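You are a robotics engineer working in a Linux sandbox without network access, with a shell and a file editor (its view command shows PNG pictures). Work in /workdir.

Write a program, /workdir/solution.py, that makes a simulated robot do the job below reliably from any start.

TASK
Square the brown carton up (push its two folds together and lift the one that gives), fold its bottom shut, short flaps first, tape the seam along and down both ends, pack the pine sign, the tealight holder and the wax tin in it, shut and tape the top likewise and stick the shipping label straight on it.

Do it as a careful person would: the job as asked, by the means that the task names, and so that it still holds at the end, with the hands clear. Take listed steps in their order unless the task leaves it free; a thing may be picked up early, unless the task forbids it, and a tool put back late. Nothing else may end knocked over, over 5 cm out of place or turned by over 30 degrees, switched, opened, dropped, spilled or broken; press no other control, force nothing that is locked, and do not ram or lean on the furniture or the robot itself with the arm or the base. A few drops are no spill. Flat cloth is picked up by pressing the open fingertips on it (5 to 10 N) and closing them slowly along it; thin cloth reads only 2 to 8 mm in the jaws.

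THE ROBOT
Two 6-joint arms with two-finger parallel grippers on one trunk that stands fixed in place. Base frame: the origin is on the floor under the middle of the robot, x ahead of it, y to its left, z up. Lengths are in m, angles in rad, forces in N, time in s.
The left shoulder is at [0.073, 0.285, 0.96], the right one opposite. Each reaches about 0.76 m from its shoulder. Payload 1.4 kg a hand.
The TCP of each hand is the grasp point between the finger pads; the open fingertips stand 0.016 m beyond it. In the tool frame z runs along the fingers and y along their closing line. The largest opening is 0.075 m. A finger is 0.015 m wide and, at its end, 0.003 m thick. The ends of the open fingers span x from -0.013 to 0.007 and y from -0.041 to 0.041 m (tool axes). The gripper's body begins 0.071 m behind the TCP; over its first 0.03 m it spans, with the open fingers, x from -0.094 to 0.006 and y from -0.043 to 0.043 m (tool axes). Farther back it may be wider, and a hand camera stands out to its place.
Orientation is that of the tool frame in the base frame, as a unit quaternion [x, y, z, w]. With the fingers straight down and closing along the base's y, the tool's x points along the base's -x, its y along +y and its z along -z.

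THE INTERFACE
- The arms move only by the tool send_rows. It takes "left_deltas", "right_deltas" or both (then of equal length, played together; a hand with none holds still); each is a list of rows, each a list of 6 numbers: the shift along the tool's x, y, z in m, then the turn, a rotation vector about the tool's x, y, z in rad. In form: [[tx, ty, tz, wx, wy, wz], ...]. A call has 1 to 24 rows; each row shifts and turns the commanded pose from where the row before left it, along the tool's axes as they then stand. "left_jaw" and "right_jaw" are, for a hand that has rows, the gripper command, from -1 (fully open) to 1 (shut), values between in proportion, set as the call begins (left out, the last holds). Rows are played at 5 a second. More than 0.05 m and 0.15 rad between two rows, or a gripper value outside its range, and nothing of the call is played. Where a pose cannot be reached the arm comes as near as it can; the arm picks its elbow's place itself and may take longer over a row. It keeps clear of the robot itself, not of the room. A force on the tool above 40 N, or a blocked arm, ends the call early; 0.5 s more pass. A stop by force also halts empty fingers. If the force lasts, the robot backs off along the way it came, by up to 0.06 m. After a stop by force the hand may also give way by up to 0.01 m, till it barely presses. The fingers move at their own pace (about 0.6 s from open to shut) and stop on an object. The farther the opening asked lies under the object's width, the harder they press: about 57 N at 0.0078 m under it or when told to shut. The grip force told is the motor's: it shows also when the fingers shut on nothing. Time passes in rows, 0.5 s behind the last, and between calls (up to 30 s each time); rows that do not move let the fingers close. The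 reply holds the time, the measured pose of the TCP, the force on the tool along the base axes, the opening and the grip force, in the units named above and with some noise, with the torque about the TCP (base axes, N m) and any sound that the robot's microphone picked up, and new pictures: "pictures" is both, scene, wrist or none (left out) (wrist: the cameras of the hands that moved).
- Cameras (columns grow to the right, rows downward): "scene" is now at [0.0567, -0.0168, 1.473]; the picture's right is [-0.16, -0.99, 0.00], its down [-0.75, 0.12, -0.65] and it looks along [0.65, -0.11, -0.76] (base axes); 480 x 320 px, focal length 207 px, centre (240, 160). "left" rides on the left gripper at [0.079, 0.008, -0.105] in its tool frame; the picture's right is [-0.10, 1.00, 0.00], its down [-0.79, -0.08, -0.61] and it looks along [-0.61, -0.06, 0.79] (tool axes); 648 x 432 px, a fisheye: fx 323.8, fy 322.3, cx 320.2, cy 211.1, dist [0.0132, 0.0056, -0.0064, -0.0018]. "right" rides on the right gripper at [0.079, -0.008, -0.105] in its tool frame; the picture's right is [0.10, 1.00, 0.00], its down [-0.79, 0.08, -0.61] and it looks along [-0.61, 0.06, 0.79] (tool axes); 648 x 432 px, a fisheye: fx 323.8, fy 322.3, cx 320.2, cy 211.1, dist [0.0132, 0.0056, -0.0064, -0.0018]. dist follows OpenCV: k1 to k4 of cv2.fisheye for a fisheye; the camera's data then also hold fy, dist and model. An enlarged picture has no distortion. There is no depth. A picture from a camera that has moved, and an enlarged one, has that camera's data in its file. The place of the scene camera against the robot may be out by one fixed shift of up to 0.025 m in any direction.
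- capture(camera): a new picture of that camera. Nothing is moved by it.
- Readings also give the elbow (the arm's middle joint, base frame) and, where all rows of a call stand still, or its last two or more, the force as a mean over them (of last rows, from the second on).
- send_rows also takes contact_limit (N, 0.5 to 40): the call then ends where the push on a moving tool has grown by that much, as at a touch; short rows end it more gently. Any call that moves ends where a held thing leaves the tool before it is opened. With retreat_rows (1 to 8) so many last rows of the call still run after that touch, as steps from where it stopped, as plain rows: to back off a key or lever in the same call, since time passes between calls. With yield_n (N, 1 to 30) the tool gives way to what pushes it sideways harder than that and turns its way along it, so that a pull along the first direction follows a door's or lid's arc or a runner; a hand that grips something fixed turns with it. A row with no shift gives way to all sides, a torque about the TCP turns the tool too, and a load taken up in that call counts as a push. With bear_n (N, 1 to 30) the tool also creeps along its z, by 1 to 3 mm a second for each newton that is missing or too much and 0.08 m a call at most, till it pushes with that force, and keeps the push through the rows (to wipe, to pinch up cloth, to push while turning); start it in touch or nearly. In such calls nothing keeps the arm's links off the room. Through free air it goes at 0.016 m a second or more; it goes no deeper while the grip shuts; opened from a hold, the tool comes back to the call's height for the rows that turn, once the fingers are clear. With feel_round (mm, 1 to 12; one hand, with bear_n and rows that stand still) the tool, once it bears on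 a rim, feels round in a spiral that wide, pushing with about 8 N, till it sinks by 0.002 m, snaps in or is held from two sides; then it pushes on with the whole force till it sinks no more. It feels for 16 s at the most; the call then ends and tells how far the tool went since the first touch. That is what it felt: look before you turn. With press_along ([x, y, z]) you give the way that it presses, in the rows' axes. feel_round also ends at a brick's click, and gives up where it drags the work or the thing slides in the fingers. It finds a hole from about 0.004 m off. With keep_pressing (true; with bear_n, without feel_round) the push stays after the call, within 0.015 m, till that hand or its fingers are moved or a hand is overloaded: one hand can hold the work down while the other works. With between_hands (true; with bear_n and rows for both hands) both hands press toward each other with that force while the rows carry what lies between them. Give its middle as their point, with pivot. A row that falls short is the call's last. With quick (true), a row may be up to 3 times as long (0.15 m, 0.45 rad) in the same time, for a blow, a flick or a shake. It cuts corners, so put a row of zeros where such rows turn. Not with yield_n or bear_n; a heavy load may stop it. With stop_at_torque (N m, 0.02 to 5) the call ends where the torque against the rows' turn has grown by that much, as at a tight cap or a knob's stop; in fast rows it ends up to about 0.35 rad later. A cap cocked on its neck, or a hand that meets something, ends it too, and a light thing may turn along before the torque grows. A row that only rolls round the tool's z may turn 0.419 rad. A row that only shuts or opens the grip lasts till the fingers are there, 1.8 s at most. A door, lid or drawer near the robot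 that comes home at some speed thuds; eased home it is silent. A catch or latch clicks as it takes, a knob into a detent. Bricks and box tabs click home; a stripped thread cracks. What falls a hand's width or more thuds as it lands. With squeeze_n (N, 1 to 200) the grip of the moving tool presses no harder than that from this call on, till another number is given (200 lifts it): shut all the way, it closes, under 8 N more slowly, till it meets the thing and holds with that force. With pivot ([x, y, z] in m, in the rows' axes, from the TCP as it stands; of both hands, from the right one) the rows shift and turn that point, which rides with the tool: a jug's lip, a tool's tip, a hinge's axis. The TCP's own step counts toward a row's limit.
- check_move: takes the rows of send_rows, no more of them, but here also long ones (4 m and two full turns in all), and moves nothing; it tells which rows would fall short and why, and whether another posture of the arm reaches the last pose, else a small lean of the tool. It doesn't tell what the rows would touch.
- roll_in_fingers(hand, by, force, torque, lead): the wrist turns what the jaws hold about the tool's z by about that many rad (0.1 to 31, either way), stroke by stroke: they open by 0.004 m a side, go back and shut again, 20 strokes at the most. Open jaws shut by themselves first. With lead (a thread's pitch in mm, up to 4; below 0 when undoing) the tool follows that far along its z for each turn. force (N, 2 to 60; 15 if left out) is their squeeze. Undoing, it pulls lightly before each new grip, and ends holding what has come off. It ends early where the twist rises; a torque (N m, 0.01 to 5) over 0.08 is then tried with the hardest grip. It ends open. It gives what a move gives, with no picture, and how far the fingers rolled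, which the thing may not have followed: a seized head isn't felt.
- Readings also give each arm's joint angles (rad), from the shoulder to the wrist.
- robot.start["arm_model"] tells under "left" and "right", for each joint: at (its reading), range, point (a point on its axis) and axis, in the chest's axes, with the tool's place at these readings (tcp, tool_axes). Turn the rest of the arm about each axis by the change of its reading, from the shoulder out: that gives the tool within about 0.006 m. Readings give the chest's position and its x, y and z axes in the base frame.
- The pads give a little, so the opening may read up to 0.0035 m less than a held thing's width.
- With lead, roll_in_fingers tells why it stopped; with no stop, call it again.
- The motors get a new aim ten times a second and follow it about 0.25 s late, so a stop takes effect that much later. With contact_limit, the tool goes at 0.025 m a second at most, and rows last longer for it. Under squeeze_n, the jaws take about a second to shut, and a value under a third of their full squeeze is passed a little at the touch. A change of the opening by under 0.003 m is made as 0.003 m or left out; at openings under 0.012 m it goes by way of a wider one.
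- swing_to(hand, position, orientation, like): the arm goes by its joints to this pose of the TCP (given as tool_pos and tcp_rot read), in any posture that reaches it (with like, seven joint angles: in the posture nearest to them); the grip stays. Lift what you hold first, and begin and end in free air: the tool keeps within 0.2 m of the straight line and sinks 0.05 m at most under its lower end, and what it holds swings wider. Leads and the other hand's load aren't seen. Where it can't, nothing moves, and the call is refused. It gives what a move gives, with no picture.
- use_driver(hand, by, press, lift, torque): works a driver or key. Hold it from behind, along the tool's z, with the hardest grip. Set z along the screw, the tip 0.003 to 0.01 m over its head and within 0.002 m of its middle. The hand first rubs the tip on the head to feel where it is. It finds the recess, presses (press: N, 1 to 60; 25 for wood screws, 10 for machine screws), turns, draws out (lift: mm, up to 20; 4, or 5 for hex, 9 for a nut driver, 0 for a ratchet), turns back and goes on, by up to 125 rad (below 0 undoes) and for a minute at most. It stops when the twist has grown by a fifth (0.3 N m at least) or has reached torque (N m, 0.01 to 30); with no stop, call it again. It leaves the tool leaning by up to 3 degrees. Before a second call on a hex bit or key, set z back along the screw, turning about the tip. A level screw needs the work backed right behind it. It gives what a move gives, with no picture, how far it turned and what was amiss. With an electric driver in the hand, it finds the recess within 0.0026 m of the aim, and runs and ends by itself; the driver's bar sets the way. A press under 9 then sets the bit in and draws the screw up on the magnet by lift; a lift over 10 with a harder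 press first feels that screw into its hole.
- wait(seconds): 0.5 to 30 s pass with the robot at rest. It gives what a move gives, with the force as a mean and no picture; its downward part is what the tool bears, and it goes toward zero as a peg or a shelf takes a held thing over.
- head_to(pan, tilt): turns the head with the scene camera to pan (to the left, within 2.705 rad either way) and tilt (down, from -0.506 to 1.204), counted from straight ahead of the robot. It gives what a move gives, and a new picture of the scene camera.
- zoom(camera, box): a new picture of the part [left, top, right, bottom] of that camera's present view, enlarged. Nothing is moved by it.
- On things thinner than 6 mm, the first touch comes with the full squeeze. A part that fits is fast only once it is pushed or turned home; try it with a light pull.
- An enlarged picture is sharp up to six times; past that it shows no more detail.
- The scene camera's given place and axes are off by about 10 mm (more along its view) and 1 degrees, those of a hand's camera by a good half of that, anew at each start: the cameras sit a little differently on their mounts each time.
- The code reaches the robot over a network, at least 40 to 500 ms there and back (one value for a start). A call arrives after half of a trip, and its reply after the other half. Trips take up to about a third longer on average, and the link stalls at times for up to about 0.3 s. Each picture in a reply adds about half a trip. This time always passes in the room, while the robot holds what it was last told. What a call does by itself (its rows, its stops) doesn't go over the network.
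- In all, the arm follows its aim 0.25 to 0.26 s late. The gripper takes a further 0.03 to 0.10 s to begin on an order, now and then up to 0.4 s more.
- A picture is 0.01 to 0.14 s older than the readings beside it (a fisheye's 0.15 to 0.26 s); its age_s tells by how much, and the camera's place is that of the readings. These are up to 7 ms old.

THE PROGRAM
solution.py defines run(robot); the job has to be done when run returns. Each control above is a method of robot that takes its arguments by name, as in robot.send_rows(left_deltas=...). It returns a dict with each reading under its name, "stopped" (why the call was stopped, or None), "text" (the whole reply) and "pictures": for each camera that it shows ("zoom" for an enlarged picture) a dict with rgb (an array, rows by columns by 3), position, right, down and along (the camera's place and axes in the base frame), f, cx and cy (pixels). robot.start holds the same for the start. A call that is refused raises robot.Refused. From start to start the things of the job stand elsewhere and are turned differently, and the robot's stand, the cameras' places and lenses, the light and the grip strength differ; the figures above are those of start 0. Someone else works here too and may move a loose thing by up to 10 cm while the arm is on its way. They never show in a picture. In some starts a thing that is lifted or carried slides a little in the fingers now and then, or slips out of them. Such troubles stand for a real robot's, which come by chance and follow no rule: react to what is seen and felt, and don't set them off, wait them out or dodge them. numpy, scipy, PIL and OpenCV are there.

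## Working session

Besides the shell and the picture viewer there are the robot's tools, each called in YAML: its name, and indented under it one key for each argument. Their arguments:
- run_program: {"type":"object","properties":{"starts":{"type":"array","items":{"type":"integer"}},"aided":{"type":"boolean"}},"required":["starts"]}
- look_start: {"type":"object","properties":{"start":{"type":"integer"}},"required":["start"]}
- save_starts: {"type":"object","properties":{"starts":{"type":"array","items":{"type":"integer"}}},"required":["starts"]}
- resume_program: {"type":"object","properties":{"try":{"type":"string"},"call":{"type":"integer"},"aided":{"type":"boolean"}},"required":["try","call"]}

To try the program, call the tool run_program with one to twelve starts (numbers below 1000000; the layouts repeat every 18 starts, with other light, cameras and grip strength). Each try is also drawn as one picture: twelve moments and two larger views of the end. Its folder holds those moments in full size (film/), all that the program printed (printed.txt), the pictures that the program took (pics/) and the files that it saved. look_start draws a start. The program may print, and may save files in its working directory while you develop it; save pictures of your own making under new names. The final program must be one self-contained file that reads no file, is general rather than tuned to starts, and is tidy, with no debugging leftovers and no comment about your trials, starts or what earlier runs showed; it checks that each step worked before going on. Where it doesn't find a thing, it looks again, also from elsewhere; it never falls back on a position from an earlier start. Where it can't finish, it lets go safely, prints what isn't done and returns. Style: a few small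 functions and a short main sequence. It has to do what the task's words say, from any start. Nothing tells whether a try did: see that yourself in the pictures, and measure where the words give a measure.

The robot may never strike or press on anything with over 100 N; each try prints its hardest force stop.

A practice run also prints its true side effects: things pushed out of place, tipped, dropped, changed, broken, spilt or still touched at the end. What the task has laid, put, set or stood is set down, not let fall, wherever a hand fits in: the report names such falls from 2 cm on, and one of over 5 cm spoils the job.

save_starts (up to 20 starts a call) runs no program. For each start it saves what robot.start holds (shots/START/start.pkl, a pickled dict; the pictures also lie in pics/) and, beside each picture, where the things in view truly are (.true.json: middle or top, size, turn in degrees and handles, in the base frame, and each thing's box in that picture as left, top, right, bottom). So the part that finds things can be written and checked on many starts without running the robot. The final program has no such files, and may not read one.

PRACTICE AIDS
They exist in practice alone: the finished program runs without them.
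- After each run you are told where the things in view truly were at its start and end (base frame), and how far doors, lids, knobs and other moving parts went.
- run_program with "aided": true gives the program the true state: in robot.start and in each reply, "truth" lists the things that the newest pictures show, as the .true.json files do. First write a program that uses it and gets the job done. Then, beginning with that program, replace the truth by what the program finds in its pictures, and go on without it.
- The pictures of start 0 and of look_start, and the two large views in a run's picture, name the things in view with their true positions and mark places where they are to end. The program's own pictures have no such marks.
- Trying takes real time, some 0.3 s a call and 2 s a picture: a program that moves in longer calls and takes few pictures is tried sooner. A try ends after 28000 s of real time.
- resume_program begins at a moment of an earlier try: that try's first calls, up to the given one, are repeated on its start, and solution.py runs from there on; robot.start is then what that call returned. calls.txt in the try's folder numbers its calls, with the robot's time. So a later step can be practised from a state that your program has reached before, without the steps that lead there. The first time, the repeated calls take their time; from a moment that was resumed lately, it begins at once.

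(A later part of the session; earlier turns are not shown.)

run_program:
  starts: [324,325,326,327,328,329,330,331,332,333,334,335]
  aided: true

```text
start 324: the program ran to its end; ended at 1382 s after 672 calls; force stops 0; side effects: none; picture: runs/227_start324/film.png
truly, at the start (base frame, m): pine sign middle [0.582, -0.487, 0.764], turned -94.0 degrees; brown carton inside top [0.386, -0.092, 0.818], turned -93.0 degrees; tealight holder middle [0.458, -0.525, 0.775], turned -100.0 degrees; wax tin middle [0.468, -0.427, 0.769], turned -96.0 degrees; shipping label middle [0.628, 0.351, 0.83], turned -87.0 degrees; brown carton left bottom flap middle [0.347, -0.06, 0.748], turned to 0.0 degrees (shut 90.0, open 0.0); brown carton front bottom flap middle [0.341, -0.09, 0.742], turned to 0.0 degrees (shut 90.0, open 0.0); brown carton left wall middle [0.432, -0.064, 0.748], turned to 2.0 degrees (shut 90.0, open 0.0); brown carton left top flap middle [0.516, -0.068, 0.748], turned to 0.0 degrees (shut 90.0, open 0.0); brown carton back bottom flap middle [0.334, -0.239, 0.751], turned to 0.0 degrees (shut 90.0, open 0.0); brown carton right bottom flap middle [0.337, -0.27, 0.744], turned to -0.0 degrees (shut 90.0, open 0.0); brown carton back wall middle [0.423, -0.244, 0.751], turned to 178.0 degrees (shut 90.0, open 0.0); red work board middle [0.513, -0.48, 0.747], turned -96.0 degrees; red tape gun middle [0.562, 0.208, 0.784], turned 3.0 degrees; brown carton back top flap middle [0.512, -0.248, 0.751], turned to 0.0 degrees (shut 90.0, open 0.0); black work board middle [0.566, 0.276, 0.747], turned -87.0 degrees
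truly, at the end (base frame, m): brown carton middle [0.46, -0.007, 0.792], turned -98.0 degrees; shipping label middle [0.352, -0.002, 0.845], turned 172.0 degrees; red work board middle [0.513, -0.48, 0.747], turned -96.0 degrees
truly, parts that move: brown carton left bottom flap turns from 90 (shut) to 0 (open) degrees: 0 at the start, -43.6 to 172 on the way, 89.7 at the end; brown carton front bottom flap turns from 90 (shut) to 0 (open) degrees: 0 at the start, -1.5 to 90.6 on the way, 90 at the end; brown carton left wall turns from 90 (shut) to 0 (open) degrees: 2 at the start, 2 to 135 on the way, 91.1 at the end; brown carton left top flap turns from 90 (shut) to 0 (open) degrees: 0 at the start, -69.4 to 155.9 on the way, 92 at the end; brown carton back bottom flap turns from 90 (shut) to 0 (open) degrees: 0 at the start, -10.7 to 90.5 on the way, 90 at the end; brown carton right bottom flap turns from 90 (shut) to 0 (open) degrees: -0 at the start, -43.7 to 172 on the way, 89.7 at the end; brown carton back wall turns from 90 (shut) to 0 (open) degrees: 178 at the start, 45 to 178 on the way, 88.9 at the end; brown carton back top flap turns from 90 (shut) to 0 (open) degrees: 0 at the start, -0.1 to 90.5 on the way, 90 at the end
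DONE to step 16 #671

start 325: the program ran to its end; ended at 1204 s after 663 calls; force stops 0; side effects: none; picture: runs/227_start325/film.png
truly, at the start (base frame, m): pine sign middle [0.591, -0.479, 0.764], turned -143.0 degrees; brown carton inside top [0.385, 0.045, 0.818], turned -90.0 degrees; tealight holder middle [0.482, -0.409, 0.775], turned -149.0 degrees; wax tin middle [0.562, -0.353, 0.769], turned -145.0 degrees; shipping label middle [0.505, 0.407, 0.83], turned -90.0 degrees; brown carton left bottom flap middle [0.345, 0.075, 0.748], turned to 0.0 degrees (shut 90.0, open 0.0); brown carton front bottom flap middle [0.341, 0.045, 0.742], turned to 0.0 degrees (shut 90.0, open 0.0); brown carton left wall middle [0.43, 0.075, 0.748], turned to 2.0 degrees (shut 90.0, open 0.0); red tape gun middle [0.433, 0.267, 0.784], turned 0.0 degrees; brown carton left top flap middle [0.515, 0.075, 0.748], turned to 0.0 degrees (shut 90.0, open 0.0); brown carton front top flap middle [0.519, 0.045, 0.742], turned to 0.0 degrees (shut 90.0, open 0.0); brown carton back bottom flap middle [0.341, -0.105, 0.751], turned to 0.0 degrees (shut 90.0, open 0.0); brown carton back wall middle [0.43, -0.105, 0.751], turned to 178.0 degrees (shut 90.0, open 0.0); black work board middle [0.44, 0.335, 0.747], turned -90.0 degrees; brown carton right bottom flap middle [0.345, -0.135, 0.744], turned to -0.0 degrees (shut 90.0, open 0.0); brown carton right wall middle [0.43, -0.135, 0.744], turned to 2.0 degrees (shut 90.0, open 0.0)
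truly, at the end (base frame, m): brown carton middle [0.461, 0.023, 0.792], turned -100.0 degrees; shipping label middle [0.357, 0.027, 0.845], turned 169.0 degrees; black work board middle [0.44, 0.335, 0.747], turned -90.0 degrees; label feeder middle [0.53, 0.407, 0.792], turned -90.0 degrees; red tape gun middle [0.428, 0.264, 0.784], turned 0.0 degrees; red work board middle [0.551, -0.422, 0.747], turned -145.0 degrees; brown carton left wall middle [0.403, 0.141, 0.792], turned to 89.1 degrees (shut 90.0, open 0.0)
truly, parts that move: brown carton left bottom flap turns from 90 (shut) to 0 (open) degrees: 0 at the start, -44 to 172 on the way, 89.7 at the end; brown carton front bottom flap turns from 90 (shut) to 0 (open) degrees: 0 at the start, -1.5 to 90.7 on the way, 90 at the end; brown carton left wall turns from 90 (shut) to 0 (open) degrees: 2 at the start, 2 to 135 on the way, 89.1 at the end; brown carton left top flap turns from 90 (shut) to 0 (open) degrees: 0 at the start, -69.7 to 172 on the way, 95.9 at the end; brown carton front top flap turns from 90 (shut) to 0 (open) degrees: 0 at the start, -1.9 to 90.6 on the way, 90.6 at the end; brown carton back bottom flap turns from 90 (shut) to 0 (open) degrees: 0 at the start, -13.3 to 90.7 on the way, 90 at the end; brown carton back wall turns from 90 (shut) to 0 (open) degrees: 178 at the start, 45 to 178 on the way, 90.9 at the end; brown carton right bottom flap turns from 90 (shut) to 0 (open) degrees: -0 at the start, -44.1 to 172 on the way, 89.7 at the end
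DONE to step 16 #662

start 326: the program ran to its end; ended at 493 s after 227 calls; force stops 0; side effects: none; picture: runs/227_start326/film.png
truly, at the start (base frame, m): brown carton middle [0.426, -0.121, 0.742], turned -82.0 degrees; pine sign middle [0.388, -0.499, 0.764], turned 94.0 degrees; brown carton inside top [0.382, -0.127, 0.818], turned -82.0 degrees; tealight holder middle [0.507, -0.446, 0.775], turned 88.0 degrees; wax tin middle [0.51, -0.544, 0.769], turned 92.0 degrees; shipping label middle [0.559, 0.344, 0.83], turned -91.0 degrees; black work board middle [0.493, 0.273, 0.747], turned -91.0 degrees; red tape gun middle [0.485, 0.205, 0.784], turned -1.0 degrees; label feeder middle [0.585, 0.344, 0.792], turned -91.0 degrees; red work board middle [0.458, -0.497, 0.747], turned 92.0 degrees; brown carton right bottom flap middle [0.367, -0.311, 0.744], turned to -0.0 degrees (shut 90.0, open 0.0); brown carton back bottom flap middle [0.359, -0.282, 0.751], turned to 0.0 degrees (shut 90.0, open 0.0); brown carton back wall middle [0.447, -0.269, 0.751], turned to 178.0 degrees (shut 90.0, open 0.0)
truly, at the end (base frame, m): brown carton middle [0.325, -0.076, 0.866], turned -16.0 degrees; pine sign middle [0.388, -0.499, 0.764], turned 94.0 degrees; brown carton inside top [0.347, -0.003, 0.911], turned -16.0 degrees; tealight holder middle [0.507, -0.446, 0.775], turned 88.0 degrees; wax tin middle [0.51, -0.544, 0.769], turned 92.0 degrees; shipping label middle [0.559, 0.344, 0.83], turned -91.0 degrees; red tape gun middle [0.392, 0.393, 0.784], turned -75.0 degrees; red work board middle [0.458, -0.497, 0.747], turned 92.0 degrees; black work board middle [0.493, 0.273, 0.747], turned -91.0 degrees; brown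 carton front bottom flap middle [0.325, -0.076, 0.955], turned to 1.2 degrees (shut 90.0, open 0.0); label feeder middle [0.585, 0.344, 0.792], turned -91.0 degrees
truly, parts that move: brown carton right bottom flap turns from 90 (shut) to 0 (open) degrees: -0 at the start, -44.7 to 5.7 on the way, 2.6 at the end; brown carton back bottom flap turns from 90 (shut) to 0 (open) degrees: 0 at the start, -11.7 to 0.9 on the way, -3.1 at the end; brown carton back wall turns from 90 (shut) to 0 (open) degrees: 178 at the start, 45 to 178 on the way, 138.9 at the end; brown carton left wall turns from 90 (shut) to 0 (open) degrees: 2 at the start, 2 to 135 on the way, 41.1 at the end; brown carton left top flap turns from 90 (shut) to 0 (open) degrees: 0 at the start, 0 to 0.2 on the way, 0.2 at the end; brown carton front top flap turns from 90 (shut) to 0 (open) degrees: 0 at the start, -7.7 to 4.3 on the way, -0.6 at the end; brown carton left bottom flap turns from 90 (shut) to 0 (open) degrees: 0 at the start, -43.9 to 3.1 on the way, 0.3 at the end; brown carton front bottom flap turns from 90 (shut) to 0 (open) degrees: 0 at the start, -0.9 to 2.7 on the way, 1.2 at the end
#204 T fold_short_flaps>carton>find_carton: the carton is not found
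#216 T take_stock>find_carton: the carton is not found
#225 T take_stock>find_carton: the carton is not found
FAILED step 5 #226

start 327: the program ran to its end; ended at 1212 s after 694 calls; force stops 0; side effects: none; picture: runs/227_start327/film.png
truly, at the start (base frame, m): pine sign middle [0.529, -0.335, 0.764], turned -68.0 degrees; brown carton inside top [0.348, 0.069, 0.818], turned -96.0 degrees; tealight holder middle [0.433, -0.423, 0.775], turned -74.0 degrees; wax tin middle [0.399, -0.331, 0.769], turned -70.0 degrees; shipping label middle [0.569, 0.495, 0.83], turned -93.0 degrees; brown carton back bottom flap middle [0.289, -0.076, 0.751], turned to 0.0 degrees (shut 90.0, open 0.0); brown carton left bottom flap middle [0.311, 0.103, 0.748], turned to 0.0 degrees (shut 90.0, open 0.0); brown carton back wall middle [0.378, -0.084, 0.751], turned to 178.0 degrees (shut 90.0, open 0.0); brown carton front bottom flap middle [0.304, 0.074, 0.742], turned to 0.0 degrees (shut 90.0, open 0.0); brown carton left wall middle [0.396, 0.095, 0.748], turned to 2.0 degrees (shut 90.0, open 0.0); brown carton back top flap middle [0.466, -0.093, 0.751], turned to 0.0 degrees (shut 90.0, open 0.0); brown carton left top flap middle [0.48, 0.086, 0.748], turned to 0.0 degrees (shut 90.0, open 0.0); brown carton front top flap middle [0.481, 0.056, 0.742], turned to 0.0 degrees (shut 90.0, open 0.0); red work board middle [0.463, -0.359, 0.747], turned -70.0 degrees; red tape gun middle [0.491, 0.358, 0.784], turned -3.0 degrees; carton leaflet middle [0.689, 0.014, 0.873], turned -91.0 degrees
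truly, at the end (base frame, m): brown carton middle [0.456, 0.017, 0.792], turned -99.0 degrees; shipping label middle [0.351, 0.03, 0.845], turned 173.0 degrees; red work board middle [0.463, -0.359, 0.747], turned -70.0 degrees; black work board middle [0.501, 0.426, 0.747], turned -93.0 degrees; red tape gun middle [0.495, 0.357, 0.784], turned -2.0 degrees; brown carton left wall middle [0.396, 0.137, 0.792], turned to 92.2 degrees (shut 90.0, open 0.0)
truly, parts that move: brown carton back bottom flap turns from 90 (shut) to 0 (open) degrees: 0 at the start, -10.3 to 90.4 on the way, 90 at the end; brown carton left bottom flap turns from 90 (shut) to 0 (open) degrees: 0 at the start, -45 to 172 on the way, 89.7 at the end; brown carton back wall turns from 90 (shut) to 0 (open) degrees: 178 at the start, 45 to 178 on the way, 87.8 at the end; brown carton front bottom flap turns from 90 (shut) to 0 (open) degrees: 0 at the start, 0 to 90.4 on the way, 90 at the end; brown carton left wall turns from 90 (shut) to 0 (open) degrees: 2 at the start, 2 to 135 on the way, 92.2 at the end; brown carton back top flap turns from 90 (shut) to 0 (open) degrees: 0 at the start, -1.6 to 90.4 on the way, 90.3 at the end; brown carton left top flap turns from 90 (shut) to 0 (open) degrees: 0 at the start, -69.3 to 172 on the way, 93.4 at the end; brown carton front top flap turns from 90 (shut) to 0 (open) degrees: 0 at the start, -2.1 to 90.4 on the way, 90.4 at the end
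#112 T move_gun>put_gun>set_down>travel>play>play: the arm was stopped: stopped in row 6 (left hand): the held thing left the tool; the commanded pose is now the
#625 T put_label>peel_label: more than the label is between the fingers
DONE to step 16 #693

start 328: the program ran to its end; ended at 1409 s after 680 calls; force stops 0; side effects: none; picture: runs/227_start328/film.png
truly, at the start (base frame, m): pine sign middle [0.517, -0.491, 0.764], turned -33.0 degrees; brown carton inside top [0.453, -0.12, 0.818], turned -94.0 degrees; tealight holder middle [0.49, -0.618, 0.775], turned -39.0 degrees; wax tin middle [0.409, -0.562, 0.769], turned -35.0 degrees; shipping label middle [0.588, 0.34, 0.83], turned -95.0 degrees; brown carton left bottom flap middle [0.415, -0.087, 0.748], turned to 0.0 degrees (shut 90.0, open 0.0); brown carton front bottom flap middle [0.409, -0.117, 0.742], turned to 0.0 degrees (shut 90.0, open 0.0); brown carton back bottom flap middle [0.399, -0.266, 0.751], turned to 0.0 degrees (shut 90.0, open 0.0); brown carton left wall middle [0.499, -0.093, 0.748], turned to 2.0 degrees (shut 90.0, open 0.0); brown carton back wall middle [0.487, -0.272, 0.751], turned to 178.0 degrees (shut 90.0, open 0.0); brown carton left top flap middle [0.584, -0.099, 0.748], turned to 0.0 degrees (shut 90.0, open 0.0); brown carton back top flap middle [0.576, -0.278, 0.751], turned to 0.0 degrees (shut 90.0, open 0.0); red tape gun middle [0.504, 0.207, 0.784], turned -5.0 degrees; brown carton front top flap middle [0.586, -0.129, 0.742], turned to 0.0 degrees (shut 90.0, open 0.0); red work board middle [0.477, -0.548, 0.747], turned -35.0 degrees; black work board middle [0.516, 0.274, 0.747], turned -95.0 degrees
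truly, at the end (base frame, m): brown carton middle [0.516, -0.024, 0.792], turned -98.0 degrees; shipping label middle [0.415, -0.02, 0.845], turned 171.0 degrees; red work board middle [0.477, -0.548, 0.747], turned -35.0 degrees; black work board middle [0.517, 0.274, 0.747], turned -95.0 degrees
truly, parts that move: brown carton left bottom flap turns from 90 (shut) to 0 (open) degrees: 0 at the start, -44.2 to 166.9 on the way, 89.7 at the end; brown carton front bottom flap turns from 90 (shut) to 0 (open) degrees: 0 at the start, -1.5 to 90.5 on the way, 90.1 at the end; brown carton back bottom flap turns from 90 (shut) to 0 (open) degrees: 0 at the start, -10.6 to 90.4 on the way, 90 at the end; brown carton left wall turns from 90 (shut) to 0 (open) degrees: 2 at the start, 2 to 135 on the way, 92 at the end; brown carton back wall turns from 90 (shut) to 0 (open) degrees: 178 at the start, 45 to 178 on the way, 88 at the end; brown carton left top flap turns from 90 (shut) to 0 (open) degrees: 0 at the start, -69.7 to 172 on the way, 98.7 at the end; brown carton back top flap turns from 90 (shut) to 0 (open) degrees: 0 at the start, 0 to 90.6 on the way, 90.4 at the end; brown carton front top flap turns from 90 (shut) to 0 (open) degrees: 0 at the start, -2.4 to 90.6 on the way, 90.6 at the end
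DONE to step 16 #679

start 329: the program ran to its end; ended at 1317 s after 639 calls; force stops 0; side effects: none; picture: runs/227_start329/film.png
truly, at the start (base frame, m): brown carton middle [0.445, 0.056, 0.742], turned -104.0 degrees; pine sign middle [0.377, -0.387, 0.764], turned 84.0 degrees; brown carton inside top [0.402, 0.066, 0.818], turned -104.0 degrees; tealight holder middle [0.503, -0.353, 0.775], turned 78.0 degrees; wax tin middle [0.489, -0.45, 0.769], turned 82.0 degrees; shipping label middle [0.57, 0.445, 0.83], turned -85.0 degrees; red work board middle [0.446, -0.396, 0.747], turned 82.0 degrees; black work board middle [0.511, 0.368, 0.747], turned -85.0 degrees; red tape gun middle [0.51, 0.3, 0.784], turned 5.0 degrees; label feeder middle [0.596, 0.447, 0.792], turned -85.0 degrees; brown carton left bottom flap middle [0.369, 0.105, 0.748], turned to 0.0 degrees (shut 90.0, open 0.0)
truly, at the end (base frame, m): brown carton middle [0.453, 0.019, 0.792], turned -98.0 degrees; shipping label middle [0.35, 0.028, 0.845], turned 171.0 degrees; red work board middle [0.446, -0.396, 0.747], turned 82.0 degrees; black work board middle [0.512, 0.368, 0.747], turned -85.0 degrees; red tape gun middle [0.513, 0.299, 0.784], turned 5.0 degrees; brown carton left wall middle [0.393, 0.137, 0.792], turned to 90.8 degrees (shut 90.0, open 0.0)
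truly, parts that move: brown carton left bottom flap turns from 90 (shut) to 0 (open) degrees: 0 at the start, -44.7 to 172 on the way, 89.7 at the end; brown carton front bottom flap turns from 90 (shut) to 0 (open) degrees: 0 at the start, 0 to 90.6 on the way, 90.1 at the end; brown carton left wall turns from 90 (shut) to 0 (open) degrees: 2 at the start, 2 to 135 on the way, 90.8 at the end; brown carton back bottom flap turns from 90 (shut) to 0 (open) degrees: 0 at the start, -12.6 to 90.6 on the way, 90 at the end; brown carton right bottom flap turns from 90 (shut) to 0 (open) degrees: -0 at the start, -44 to 172 on the way, 89.7 at the end; brown carton back wall turns from 90 (shut) to 0 (open) degrees: 178 at the start, 45 to 178 on the way, 89.2 at the end; brown carton left top flap turns from 90 (shut) to 0 (open) degrees: 0 at the start, -69.8 to 172 on the way, 94.6 at the end; brown carton front top flap turns from 90 (shut) to 0 (open) degrees: 0 at the start, -2.4 to 90.7 on the way, 90.7 at the end
DONE to step 16 #638

start 330: the program ran to its end; ended at 812 s after 437 calls; force stops 0; side effects: tape gun is still touched; order carton back bottom is still touched; picture: runs/227_start330/film.png
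truly, at the start (base frame, m): pine sign middle [0.512, -0.523, 0.764], turned -168.0 degrees; brown carton inside top [0.466, 0.028, 0.818], turned -107.0 degrees; tealight holder middle [0.442, -0.414, 0.775], turned -174.0 degrees; wax tin middle [0.538, -0.396, 0.769], turned -170.0 degrees; shipping label middle [0.646, 0.452, 0.83], turned -87.0 degrees; brown carton left bottom flap middle [0.437, 0.069, 0.748], turned to 0.0 degrees (shut 90.0, open 0.0); brown carton front bottom flap middle [0.424, 0.041, 0.742], turned to 0.0 degrees (shut 90.0, open 0.0); brown carton left wall middle [0.518, 0.044, 0.748], turned to 2.0 degrees (shut 90.0, open 0.0); brown carton back bottom flap middle [0.38, -0.102, 0.751], turned to 0.0 degrees (shut 90.0, open 0.0); brown carton back wall middle [0.464, -0.128, 0.751], turned to 178.0 degrees (shut 90.0, open 0.0); brown carton left top flap middle [0.599, 0.019, 0.748], turned to 0.0 degrees (shut 90.0, open 0.0); brown carton front top flap middle [0.594, -0.011, 0.742], turned to 0.0 degrees (shut 90.0, open 0.0); brown carton back top flap middle [0.549, -0.155, 0.751], turned to 0.0 degrees (shut 90.0, open 0.0); red tape gun middle [0.582, 0.309, 0.784], turned 3.0 degrees; black work board middle [0.585, 0.377, 0.747], turned -87.0 degrees; red work board middle [0.5, -0.454, 0.747], turned -170.0 degrees
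truly, at the end (base frame, m): brown carton middle [0.401, 0.094, 0.866], turned -138.0 degrees; pine sign middle [0.512, -0.523, 0.764], turned -168.0 degrees; brown carton inside top [0.453, 0.038, 0.911], turned -138.0 degrees; tealight holder middle [0.442, -0.414, 0.775], turned -174.0 degrees; wax tin middle [0.538, -0.396, 0.769], turned -170.0 degrees; shipping label middle [0.646, 0.452, 0.83], turned -87.0 degrees; brown carton back bottom flap middle [0.479, 0.009, 0.917], turned to 89.9 degrees (shut 90.0, open 0.0); brown carton right bottom flap middle [0.402, -0.009, 0.908], turned to 97.0 degrees (shut 90.0, open 0.0); red tape gun middle [0.339, -0.089, 0.998], turned 148.0 degrees; brown carton back wall middle [0.505, -0.019, 0.866], turned to 90.1 degrees (shut 90.0, open 0.0); brown carton right wall middle [0.374, -0.034, 0.866], turned to 89.9 degrees (shut 90.0, open 0.0); brown carton front bottom flap middle [0.427, 0.066, 0.917], turned to 89.8 degrees (shut 90.0, open 0.0); brown carton left bottom flap middle [0.504, 0.084, 0.913], turned to 89.7 degrees (shut 90.0, open 0.0); brown carton back top flap middle [0.506, -0.02, 0.778], turned to -2.9 degrees (shut 90.0, open 0.0); brown carton left wall middle [0.532, 0.11, 0.866], turned to 89.9 degrees (shut 90.0, open 0.0); brown carton front top flap middle [0.401, 0.094, 0.778], turned to 0.7 degrees (shut 90.0, open 0.0)
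truly, parts that move: brown carton left bottom flap turns from 90 (shut) to 0 (open) degrees: 0 at the start, -43.9 to 164.8 on the way, 89.7 at the end; brown carton front bottom flap turns from 90 (shut) to 0 (open) degrees: 0 at the start, -2.4 to 90.8 on the way, 89.8 at the end; brown carton left wall turns from 90 (shut) to 0 (open) degrees: 2 at the start, 2 to 135 on the way, 89.9 at the end; brown carton back bottom flap turns from 90 (shut) to 0 (open) degrees: 0 at the start, -9.5 to 90.7 on the way, 89.9 at the end; brown carton back wall turns from 90 (shut) to 0 (open) degrees: 178 at the start, 45 to 178 on the way, 90.1 at the end; brown carton left top flap turns from 90 (shut) to 0 (open) degrees: 0 at the start, 0 to 1.8 on the way, 0.7 at the end; brown carton front top flap turns from 90 (shut) to 0 (open) degrees: 0 at the start, -6.6 to 5.4 on the way, 0.7 at the end; brown carton back top flap turns from 90 (shut) to 0 (open) degrees: 0 at the start, -6.1 to 1.5 on the way, -2.9 at the end
#317 T seal>run_strip: the tape does not take hold
#381 T seal>run_strip: the tape does not take hold
#435 T seal>run_strip: the tape does not take hold
FAILED step 6 #436

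start 331: the program ran to its end; ended at 1283 s after 650 calls; force stops 0; side effects: none; picture: runs/227_start331/film.png
truly, at the start (base frame, m): pine sign middle [0.495, -0.566, 0.764], turned 175.0 degrees; brown carton inside top [0.409, -0.025, 0.818], turned -86.0 degrees; tealight holder middle [0.461, -0.44, 0.775], turned 169.0 degrees; wax tin middle [0.558, -0.453, 0.769], turned 173.0 degrees; shipping label middle [0.563, 0.333, 0.83], turned -93.0 degrees; brown carton left bottom flap middle [0.367, 0.003, 0.748], turned to 0.0 degrees (shut 90.0, open 0.0); brown carton front bottom flap middle [0.365, -0.028, 0.742], turned to 0.0 degrees (shut 90.0, open 0.0); brown carton left wall middle [0.452, 0.008, 0.748], turned to 2.0 degrees (shut 90.0, open 0.0); brown carton back bottom flap middle [0.375, -0.177, 0.751], turned to 0.0 degrees (shut 90.0, open 0.0); red tape gun middle [0.484, 0.197, 0.784], turned -3.0 degrees; brown carton left top flap middle [0.537, 0.014, 0.748], turned to 0.0 degrees (shut 90.0, open 0.0); brown carton right bottom flap middle [0.381, -0.207, 0.744], turned to -0.0 degrees (shut 90.0, open 0.0); brown carton front top flap middle [0.543, -0.016, 0.742], turned to 0.0 degrees (shut 90.0, open 0.0); brown carton back wall middle [0.464, -0.171, 0.751], turned to 178.0 degrees (shut 90.0, open 0.0); red work board middle [0.504, -0.496, 0.747], turned 173.0 degrees; black work board middle [0.494, 0.264, 0.747], turned -93.0 degrees
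truly, at the end (base frame, m): brown carton middle [0.481, -0.037, 0.792], turned -100.0 degrees; shipping label middle [0.375, -0.036, 0.845], turned 169.0 degrees; red work board middle [0.504, -0.496, 0.747], turned 173.0 degrees; black work board middle [0.494, 0.264, 0.747], turned -93.0 degrees
truly, parts that move: brown carton left bottom flap turns from 90 (shut) to 0 (open) degrees: 0 at the start, -43.6 to 169.8 on the way, 89.7 at the end; brown carton front bottom flap turns from 90 (shut) to 0 (open) degrees: 0 at the start, 0 to 90.4 on the way, 90 at the end; brown carton left wall turns from 90 (shut) to 0 (open) degrees: 2 at the start, 2 to 135 on the way, 87.4 at the end; brown carton back bottom flap turns from 90 (shut) to 0 (open) degrees: 0 at the start, -8.8 to 90.4 on the way, 90 at the end; brown carton left top flap turns from 90 (shut) to 0 (open) degrees: 0 at the start, -68.4 to 166.1 on the way, 90.3 at the end; brown carton right bottom flap turns from 90 (shut) to 0 (open) degrees: -0 at the start, -43.5 to 171.5 on the way, 89.7 at the end; brown carton front top flap turns from 90 (shut) to 0 (open) degrees: 0 at the start, -3.1 to 90.4 on the way, 90.3 at the end; brown carton back wall turns from 90 (shut) to 0 (open) degrees: 178 at the start, 45 to 178 on the way, 92.6 at the end
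DONE to step 16 #649

start 332: the program ran to its end; ended at 1421 s after 679 calls; force stops 0; side effects: none; picture: runs/227_start332/film.png
truly, at the start (base frame, m): pine sign middle [0.448, -0.312, 0.764], turned 33.0 degrees; brown carton inside top [0.312, 0.089, 0.818], turned -88.0 degrees; tealight holder middle [0.552, -0.39, 0.775], turned 27.0 degrees; wax tin middle [0.467, -0.44, 0.769], turned 31.0 degrees; shipping label middle [0.481, 0.473, 0.83], turned -90.0 degrees; brown carton left bottom flap middle [0.271, 0.118, 0.748], turned to 0.0 degrees (shut 90.0, open 0.0); brown carton front bottom flap middle [0.268, 0.088, 0.742], turned to 0.0 degrees (shut 90.0, open 0.0); brown carton left wall middle [0.356, 0.121, 0.748], turned to 2.0 degrees (shut 90.0, open 0.0); brown carton back bottom flap middle [0.274, -0.062, 0.751], turned to 0.0 degrees (shut 90.0, open 0.0); brown carton back wall middle [0.363, -0.059, 0.751], turned to 178.0 degrees (shut 90.0, open 0.0); brown carton right bottom flap middle [0.279, -0.092, 0.744], turned to -0.0 degrees (shut 90.0, open 0.0); brown carton left top flap middle [0.441, 0.124, 0.748], turned to 0.0 degrees (shut 90.0, open 0.0); brown carton front top flap middle [0.446, 0.094, 0.742], turned to 0.0 degrees (shut 90.0, open 0.0); brown carton right wall middle [0.364, -0.089, 0.744], turned to 2.0 degrees (shut 90.0, open 0.0); brown carton back top flap middle [0.451, -0.055, 0.751], turned to 0.0 degrees (shut 90.0, open 0.0); red work board middle [0.483, -0.373, 0.747], turned 31.0 degrees
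truly, at the end (base frame, m): brown carton middle [0.459, 0.011, 0.792], turned -100.0 degrees; shipping label middle [0.354, 0.017, 0.845], turned 168.0 degrees; black work board middle [0.416, 0.402, 0.747], turned -90.0 degrees; red tape gun middle [0.409, 0.334, 0.784], turned 0.0 degrees; red work board middle [0.483, -0.374, 0.747], turned 30.0 degrees; brown carton left wall middle [0.402, 0.128, 0.792], turned to 88.1 degrees (shut 90.0, open 0.0)
truly, parts that move: brown carton left bottom flap turns from 90 (shut) to 0 (open) degrees: 0 at the start, -44.1 to 172 on the way, 89.7 at the end; brown carton front bottom flap turns from 90 (shut) to 0 (open) degrees: 0 at the start, -1.6 to 90.5 on the way, 90 at the end; brown carton left wall turns from 90 (shut) to 0 (open) degrees: 2 at the start, 2 to 135 on the way, 88.1 at the end; brown carton back bottom flap turns from 90 (shut) to 0 (open) degrees: 0 at the start, -8.1 to 90.6 on the way, 90 at the end; brown carton back wall turns from 90 (shut) to 0 (open) degrees: 178 at the start, 45 to 178 on the way, 91.9 at the end; brown carton right bottom flap turns from 90 (shut) to 0 (open) degrees: -0 at the start, -43.4 to 172 on the way, 89.7 at the end; brown carton left top flap turns from 90 (shut) to 0 (open) degrees: 0 at the start, -69.6 to 162.5 on the way, 92.3 at the end; brown carton front top flap turns from 90 (shut) to 0 (open) degrees: 0 at the start, -3.7 to 90.5 on the way, 90.4 at the end
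DONE to step 16 #678

start 333: the program ran to its end; ended at 1173 s after 645 calls; force stops 0; side effects: none; picture: runs/227_start333/film.png
truly, at the start (base frame, m): pine sign middle [0.41, -0.355, 0.764], turned 16.0 degrees; brown carton inside top [0.332, -0.01, 0.818], turned -88.0 degrees; tealight holder middle [0.489, -0.459, 0.775], turned 10.0 degrees; wax tin middle [0.394, -0.484, 0.769], turned 14.0 degrees; shipping label middle [0.566, 0.392, 0.83], turned -89.0 degrees; brown carton left bottom flap middle [0.29, 0.019, 0.748], turned to 0.0 degrees (shut 90.0, open 0.0); brown carton front bottom flap middle [0.288, -0.012, 0.742], turned to 0.0 degrees (shut 90.0, open 0.0); brown carton left wall middle [0.375, 0.022, 0.748], turned to 2.0 degrees (shut 90.0, open 0.0); brown carton left top flap middle [0.46, 0.024, 0.748], turned to 0.0 degrees (shut 90.0, open 0.0); brown carton back bottom flap middle [0.293, -0.161, 0.751], turned to 0.0 degrees (shut 90.0, open 0.0); red work board middle [0.428, -0.423, 0.747], turned 14.0 degrees; brown carton back wall middle [0.381, -0.158, 0.751], turned to 178.0 degrees (shut 90.0, open 0.0); brown carton right bottom flap middle [0.297, -0.191, 0.744], turned to -0.0 degrees (shut 90.0, open 0.0); red tape gun middle [0.496, 0.252, 0.784], turned 1.0 degrees; brown carton right wall middle [0.382, -0.189, 0.744], turned to 2.0 degrees (shut 90.0, open 0.0); brown carton back top flap middle [0.47, -0.155, 0.751], turned to 0.0 degrees (shut 90.0, open 0.0)
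truly, at the end (base frame, m): brown carton middle [0.468, -0.024, 0.792], turned -119.0 degrees; shipping label middle [0.374, 0.017, 0.845], turned 150.0 degrees; red work board middle [0.428, -0.423, 0.747], turned 14.0 degrees; black work board middle [0.502, 0.319, 0.747], turned -89.0 degrees; red tape gun middle [0.494, 0.25, 0.784], turned 1.0 degrees
truly, parts that move: brown carton left bottom flap turns from 90 (shut) to 0 (open) degrees: 0 at the start, -43.6 to 172 on the way, 89.7 at the end; brown carton front bottom flap turns from 90 (shut) to 0 (open) degrees: 0 at the start, 0 to 90.6 on the way, 90 at the end; brown carton left wall turns from 90 (shut) to 0 (open) degrees: 2 at the start, 2 to 135 on the way, 90.8 at the end; brown carton left top flap turns from 90 (shut) to 0 (open) degrees: 0 at the start, -68.7 to 172 on the way, 93.3 at the end; brown carton back bottom flap turns from 90 (shut) to 0 (open) degrees: 0 at the start, -10.2 to 90.6 on the way, 90 at the end; brown carton back wall turns from 90 (shut) to 0 (open) degrees: 178 at the start, 45 to 178 on the way, 89.2 at the end; brown carton right bottom flap turns from 90 (shut) to 0 (open) degrees: -0 at the start, -44.1 to 172 on the way, 89.7 at the end; brown carton right wall turns from 90 (shut) to 0 (open) degrees: 2 at the start, 2 to 135 on the way, 90.8 at the end
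DONE to step 16 #644

start 334: the program ran to its end; ended at 1556 s after 779 calls; force stops 0; side effects: none; picture: runs/227_start334/film.png
truly, at the start (base frame, m): pine sign middle [0.325, -0.369, 0.764], turned 123.0 degrees; brown carton inside top [0.357, 0.189, 0.818], turned -96.0 degrees; tealight holder middle [0.402, -0.265, 0.775], turned 117.0 degrees; wax tin middle [0.452, -0.349, 0.769], turned 121.0 degrees; shipping label middle [0.493, 0.548, 0.83], turned -93.0 degrees; brown carton left bottom flap middle [0.32, 0.223, 0.748], turned to 0.0 degrees (shut 90.0, open 0.0); brown carton front bottom flap middle [0.313, 0.194, 0.742], turned to 0.0 degrees (shut 90.0, open 0.0); brown carton left wall middle [0.405, 0.214, 0.748], turned to 2.0 degrees (shut 90.0, open 0.0); brown carton left top flap middle [0.489, 0.205, 0.748], turned to 0.0 degrees (shut 90.0, open 0.0); red tape gun middle [0.414, 0.412, 0.784], turned -3.0 degrees; brown carton back bottom flap middle [0.297, 0.045, 0.751], turned to 0.0 degrees (shut 90.0, open 0.0); brown carton front top flap middle [0.49, 0.175, 0.742], turned to 0.0 degrees (shut 90.0, open 0.0); brown carton back wall middle [0.386, 0.035, 0.751], turned to 178.0 degrees (shut 90.0, open 0.0); brown carton back top flap middle [0.474, 0.026, 0.751], turned to 0.0 degrees (shut 90.0, open 0.0); black work board middle [0.424, 0.48, 0.747], turned -93.0 degrees; carton leaflet middle [0.643, 0.098, 0.873], turned -90.0 degrees
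truly, at the end (base frame, m): brown carton middle [0.459, 0.018, 0.792], turned -98.0 degrees; shipping label middle [0.351, 0.033, 0.845], turned 173.0 degrees; red tape gun middle [0.419, 0.411, 0.784], turned -6.0 degrees; black work board middle [0.425, 0.48, 0.747], turned -93.0 degrees; red work board middle [0.385, -0.334, 0.747], turned 121.0 degrees; brown carton left wall middle [0.398, 0.137, 0.792], turned to 91.7 degrees (shut 90.0, open 0.0)
truly, parts that move: brown carton left bottom flap turns from 90 (shut) to 0 (open) degrees: 0 at the start, -43.7 to 172 on the way, 89.7 at the end; brown carton front bottom flap turns from 90 (shut) to 0 (open) degrees: 0 at the start, -0.2 to 90.4 on the way, 90 at the end; brown carton left wall turns from 90 (shut) to 0 (open) degrees: 2 at the start, 2 to 135 on the way, 91.7 at the end; brown carton left top flap turns from 90 (shut) to 0 (open) degrees: 0 at the start, -68.8 to 168.8 on the way, 91.6 at the end; brown carton back bottom flap turns from 90 (shut) to 0 (open) degrees: 0 at the start, -5.6 to 90.4 on the way, 90 at the end; brown carton front top flap turns from 90 (shut) to 0 (open) degrees: 0 at the start, -2.4 to 90.5 on the way, 90.5 at the end; brown carton back wall turns from 90 (shut) to 0 (open) degrees: 178 at the start, 45 to 178 on the way, 88.3 at the end; brown carton back top flap turns from 90 (shut) to 0 (open) degrees: 0 at the start, -1.3 to 90.5 on the way, 90.2 at the end
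#277 T seal>run_strip: the tape does not take hold
#611 T seal: the strip is not whole
DONE to step 16 #778

start 335: the program ran to its end; ended at 1303 s after 666 calls; force stops 0; side effects: none; picture: runs/227_start335/film.png
truly, at the start (base frame, m): pine sign middle [0.487, -0.344, 0.764], turned -94.0 degrees; brown carton inside top [0.356, 0.029, 0.818], turned -97.0 degrees; tealight holder middle [0.362, -0.38, 0.775], turned -100.0 degrees; wax tin middle [0.373, -0.283, 0.769], turned -96.0 degrees; shipping label middle [0.54, 0.426, 0.83], turned -86.0 degrees; brown carton left bottom flap middle [0.319, 0.064, 0.748], turned to 0.0 degrees (shut 90.0, open 0.0); brown carton front bottom flap middle [0.312, 0.035, 0.742], turned to 0.0 degrees (shut 90.0, open 0.0); brown carton back wall middle [0.382, -0.125, 0.751], turned to 178.0 degrees (shut 90.0, open 0.0); brown carton back top flap middle [0.47, -0.135, 0.751], turned to 0.0 degrees (shut 90.0, open 0.0); brown carton back bottom flap middle [0.294, -0.114, 0.751], turned to 0.0 degrees (shut 90.0, open 0.0); red work board middle [0.418, -0.336, 0.747], turned -96.0 degrees; brown carton left wall middle [0.404, 0.054, 0.748], turned to 2.0 degrees (shut 90.0, open 0.0); brown carton left top flap middle [0.488, 0.044, 0.748], turned to 0.0 degrees (shut 90.0, open 0.0); brown carton front top flap middle [0.488, 0.013, 0.742], turned to 0.0 degrees (shut 90.0, open 0.0); red tape gun middle [0.479, 0.281, 0.784], turned 4.0 degrees; carton leaflet middle [0.698, -0.03, 0.873], turned -90.0 degrees
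truly, at the end (base frame, m): brown carton middle [0.459, -0.011, 0.792], turned -118.0 degrees; shipping label middle [0.364, 0.028, 0.845], turned 151.0 degrees; red work board middle [0.418, -0.336, 0.747], turned -96.0 degrees; black work board middle [0.481, 0.349, 0.747], turned -86.0 degrees; red tape gun middle [0.481, 0.283, 0.784], turned 5.0 degrees
truly, parts that move: brown carton left bottom flap turns from 90 (shut) to 0 (open) degrees: 0 at the start, -44.2 to 172 on the way, 89.7 at the end; brown carton front bottom flap turns from 90 (shut) to 0 (open) degrees: 0 at the start, 0 to 90.5 on the way, 90 at the end; brown carton back wall turns from 90 (shut) to 0 (open) degrees: 178 at the start, 45 to 178 on the way, 87.7 at the end; brown carton back top flap turns from 90 (shut) to 0 (open) degrees: 0 at the start, -0.7 to 90.5 on the way, 90.3 at the end; brown carton back bottom flap turns from 90 (shut) to 0 (open) degrees: 0 at the start, -8.4 to 90.5 on the way, 90 at the end; brown carton left wall turns from 90 (shut) to 0 (open) degrees: 2 at the start, 2 to 135 on the way, 92.3 at the end; brown carton left top flap turns from 90 (shut) to 0 (open) degrees: 0 at the start, -69.6 to 172 on the way, 96.4 at the end; brown carton front top flap turns from 90 (shut) to 0 (open) degrees: 0 at the start, -3 to 90.6 on the way, 90.6 at the end
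DONE to step 16 #665
```

```bash
cd /workdir; echo == 330; sed -n '/STEP 6/,$p' runs/227_start330/log.txt | grep -v "down " | cut -c1-150 | head -70; echo == 334; grep -B9 -A1 "^Trouble" runs/227_start334/log.txt | cut -c1-150;  echo == 326; sed -n '/STEP 4/,$p' runs/227_start326/log.txt | cut -c1-150 | head -24
```

```text
== 330
 405 #210 STEP 6 shutting and taping the bottom
 405 #211 > shut_long_flaps
 405 #212 > tow
 434 #225 BOX 1 (0.383 0.028) y-22 a89[-6  0 89 97]
 435 #227 BOX 1 (0.401 0.027) y-26 a89[-6  0 89 97]
 438 #230 BOX 1 (0.400 0.027) y-27 a90[-1 -1 88 91] TRUE 1 (0.401 0.026) y-27 a90[-1 -2 90 98]
 438 #230 > crease_long_flap
 438 #231 BOX 1 (0.400 0.027) y-27 a90[-1 -1 88 91] TRUE 1 (0.401 0.026) y-27 a90[-1 -2 90 98]
 448 #234 BOX 1 (0.400 0.027) y-27 a90[-1 -1 88 91] TRUE 1 (0.401 0.026) y-27 a90[-1 -2 90 98]
 458 #240 BOX 1 (0.402 0.024) y-36 a92[51  8 89 95]
 458 #240 > tow
 467 #243 BOX 1 (0.402 0.024) y-36 a92[48  8 89 96] ?
 480 #251 BOX 1 (0.406 0.034) y-27 a92[48  8 89 96] TRUE 1 (0.405 0.031) y-27 a89[47  9 90 98]
 482 #253 BOX 1 (0.399 0.036) y-25 a92[48  8 89 96] TRUE 1 (0.397 0.031) y-24 a88[47 10 90 98] Q 0.97 0.14 0.65
 482 #254 BOX 1 (0.397 0.032) y-24 a87[47 13 89 91] TRUE 1 (0.397 0.031) y-24 a88[47 10 90 98]
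 487 #257 BOX 1 (0.399 0.033) y-24 a87[47  8 90 89] TRUE 1 (0.398 0.031) y-24 a88[47  6 90 98]
 487 #257 > crease_long_flap
 487 #258 BOX 1 (0.399 0.033) y-24 a87[47  8 90 89] TRUE 1 (0.398 0.031) y-24 a88[47  6 90 98]
 496 #261 BOX 1 (0.399 0.033) y-24 a87[47  8 90 89] TRUE 1 (0.398 0.032) y-24 a88[47  6 90 98]
 505 #267 BOX 1 (0.412 0.038) y-26 a90[46 18 89 86] TRUE 1 (0.411 0.037) y-26 a90[47 16 89 97]
 505 #267 > crease_long_flap
 505 #268 BOX 1 (0.412 0.038) y-26 a90[46 18 89 86] TRUE 1 (0.411 0.037) y-26 a90[47 16 89 97]
 511 #270 BOX 1 (0.412 0.038) y-26 a90[46 18 89 86] TRUE 1 (0.411 0.037) y-26 a90[47 16 89 97]
 522 #277 BOX 1 (0.410 0.036) y-29 a90[48 46 90 88] TRUE 1 (0.409 0.035) y-29 a91[47 47 90 97]
 531 #280 BOX 1 (0.410 0.036) y-29 a90[48 46 90 88] TRUE 1 (0.410 0.035) y-29 a91[47 47 90 97]
 533 #282 BOX 1 (0.410 0.036) y-29 a90[48 46 90 88] TRUE 1 (0.410 0.035) y-29 a91[47 47 90 97]
 540 #287 BOX 1 (0.402 0.037) y-29 a91[86 91 90 90] TRUE 1 (0.401 0.034) y-28 a90[90 90 93 97]
 540 #287 > pick_gun
 547 #291 pick held up 1
 551 #295 BOX 1 (0.402 0.037) y-29 a91[87 91 90 90] TRUE 1 (0.402 0.034) y-28 a90[91 91 96 97]
 559 #298 held gun off [ 0. -2.  3.] [-0. -0.  0.] true [ 3. -0. -0.]
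 559 #298 > tack
     #300 heard: rip
     #301 heard: rip
     #302 heard: rip
     #303 heard: snap
 572 #305 BOX 1 (0.408 0.037) y-29 a90[87 93 90 90] TRUE 1 (0.407 0.037) y-29 a90[91 91 95 98]
 572 #306 BOX 1 (0.408 0.038) y-29 a90[90 90 90 90] TRUE 1 (0.407 0.037) y-29 a90[91 91 95 98]
 585 #311 held gun off [ 1. -0. -0.] [-1. -0.  1.] true [ 3.  1. -3.]
 585 #311 > run_strip
Trouble shutting and taping the bottom: the tape does not take hold
#317 T seal>run_strip: the tape does not take hold
 596 #318 > let_go
     #321 ROUTE left [15 17 27 36 78 95 84 67 37]
 627 #336 BOX 1 (0.465 0.046) y-55 a90[90 90 90 90] ?
 627 #339 > shift
{'left': (44, 58, 90), 'right': (44, 70, 90)} [-0.09, 0.012]
     #340 REACH left [0.612 0.156 0.877] [ 0.   1.4  0.2  1.7 -0.8 -1.7] [-0.17]
     #341 REACH left [0.595 0.139 0.884] [ 0.   1.4  0.2  1.9 -0.8 -1.7] [-0.38]
 639 #343 BOX 1 (0.465 0.045) y-55 a90[90 90 90 90] TRUE 1 (0.463 0.044) y-55 a90[90 90 92 98]
     #343 REACH left [0.578 0.125 0.888] [-0.   1.4  0.2  2.  -0.8 -1.8] [-0.48]
     #344 REACH left [0.559 0.112 0.888] [-0.   1.4  0.2  2.  -0.9 -1.8] [-0.46]
     #345 REACH left [0.554 0.108 0.9  ] [-0.1  1.4  0.2  2.  -0.9 -1.8] [-0.48]
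     #346 REACH left [0.451 0.124 0.895] [-0.1  0.4  2.   0.7 -1.  -2.5] [-0.44]
     #347 REACH left [0.451 0.124 0.887] [-0.1  0.4  2.   0.7 -1.  -2.5] [-0.44]
 649 #349 BOX 1 (0.420 0.047) y-27 a90[90 90 90 90] TRUE 1 (0.419 0.046) y-27 a90[90 90 92 97]
 649 #349 > shift
{'left': (44, 70, -90), 'right': (44, 70, 90)} [0.012, 0.012]
 649 #350 BOX 1 (0.420 0.047) y-27 a90[90 90 90 90] TRUE 1 (0.419 0.046) y-27 a90[90 90 92 97]
     #350 REACH left [0.452 0.164 0.951] [ 0.1  0.5  1.8  1.  -1.  -2.2] [-0.11]
 658 #353 BOX 1 (0.420 0.047) y-27 a90[90 90 90 90] TRUE 1 (0.419 0.046) y-27 a90[90 90 92 97]
 668 #359 BOX 1 (0.400 0.031) y-29 a90[90 90 90 90] TRUE 1 (0.399 0.029) y-30 a90[90 90 91 97]
 672 #360 > pick_gun
 679 #364 pick held up 2
 690 #371 held gun off [ 1. -5.  5.] [-2. -0.  1.] true [ 5. -1.  1.]
 700 #375 held gun off [-2.  1.  0.] [ 1.  1. -0.] true [ 3.  1. -4.]
 700 #375 > run_strip
Trouble shutting and taping the bottom: the tape does not take hold
#381 T seal>run_strip: the tape does not take hold
 712 #382 > let_go
== 334
 517 #258 > tack
     #260 heard: rip
     #261 heard: rip
     #262 heard: rip
     #263 heard: snap
 532 #265 BOX 1 (0.398 0.022) y-30 a90[87 91 90 90]
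 532 #266 BOX 1 (0.398 0.022) y-29 a90[90 90 90 90]
 545 #271 held gun off [-2.  2.  2.] [-1. -0.  1.] true [-2. -5. -2.]
 545 #271 > run_strip
Trouble shutting and taping the bottom: the tape does not take hold
#277 T seal>run_strip: the tape does not take hold
--
     #587 heard: snap
     #589 heard: rip
     #590 heard: rip
     #591 heard: snap, rip, snap
STRIP False
1201 #596 down 22 held up 3 F(0 0 0)
1202 #597 down 11 held up 3 F(1 1 0)
1204 #598 down 2 held up 3 F(2 1 0)
1205 #599 down -7 held up 8 F(0 1 3)
Trouble shutting and taping the top: the strip is not whole
#611 T seal: the strip is not whole
== 326
 377 #175 STEP 4 easing the short bottom flaps
 377 #175 > ease_short_flaps
 386 #179 BOX 1 (0.369 -0.015) y0 a84[-3  0 -1  0] Q 0.86 0.16 0.71
 414 #189 STEP 5 folding the short bottom flaps
 414 #190 BOX 1 (0.373 -0.013) y2 a88[  0  -3 -16 -12]
 442 #203 BOX 1 (0.352 -0.001) y0 a89[56 -6 91 96] TRUE 1 (0.393 -0.043) y74 a41[ 1 -3  0  3] Q 0.95 -0.00 0.29
 442 #204 BOX 1 (0.415 0.008) y-1 a76[ 15  97 -12 -11] TRUE 1 (0.393 -0.043) y74 a41[ 1 -3  0  3] Q 0.91 0.01 0.29
Trouble folding the short bottom flaps: the carton is not found
#204 T fold_short_flaps>carton>find_carton: the carton is not found
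 442 #205 > let_go
 467 #216 BOX 1 (0.523 -0.125) y-4 a86[ -2  42   4 -11] ? Q 1.00 0.07 0.47
Trouble folding the short bottom flaps: the carton is not found
#216 T take_stock>find_carton: the carton is not found
 467 #217 > let_go
     #218 REACH left [0.219 0.501 1.029] [ 0.9  0.1  1.5  1.6 -0.   0.1] [-0.04]
 482 #225 BOX 1 (0.519 -0.125) y-4 a95[ 0  0 15 83] ? Q 1.00 0.07 0.50
Trouble folding the short bottom flaps: the carton is not found
#225 T take_stock>find_carton: the carton is not found
FAILED step 5 #226
```

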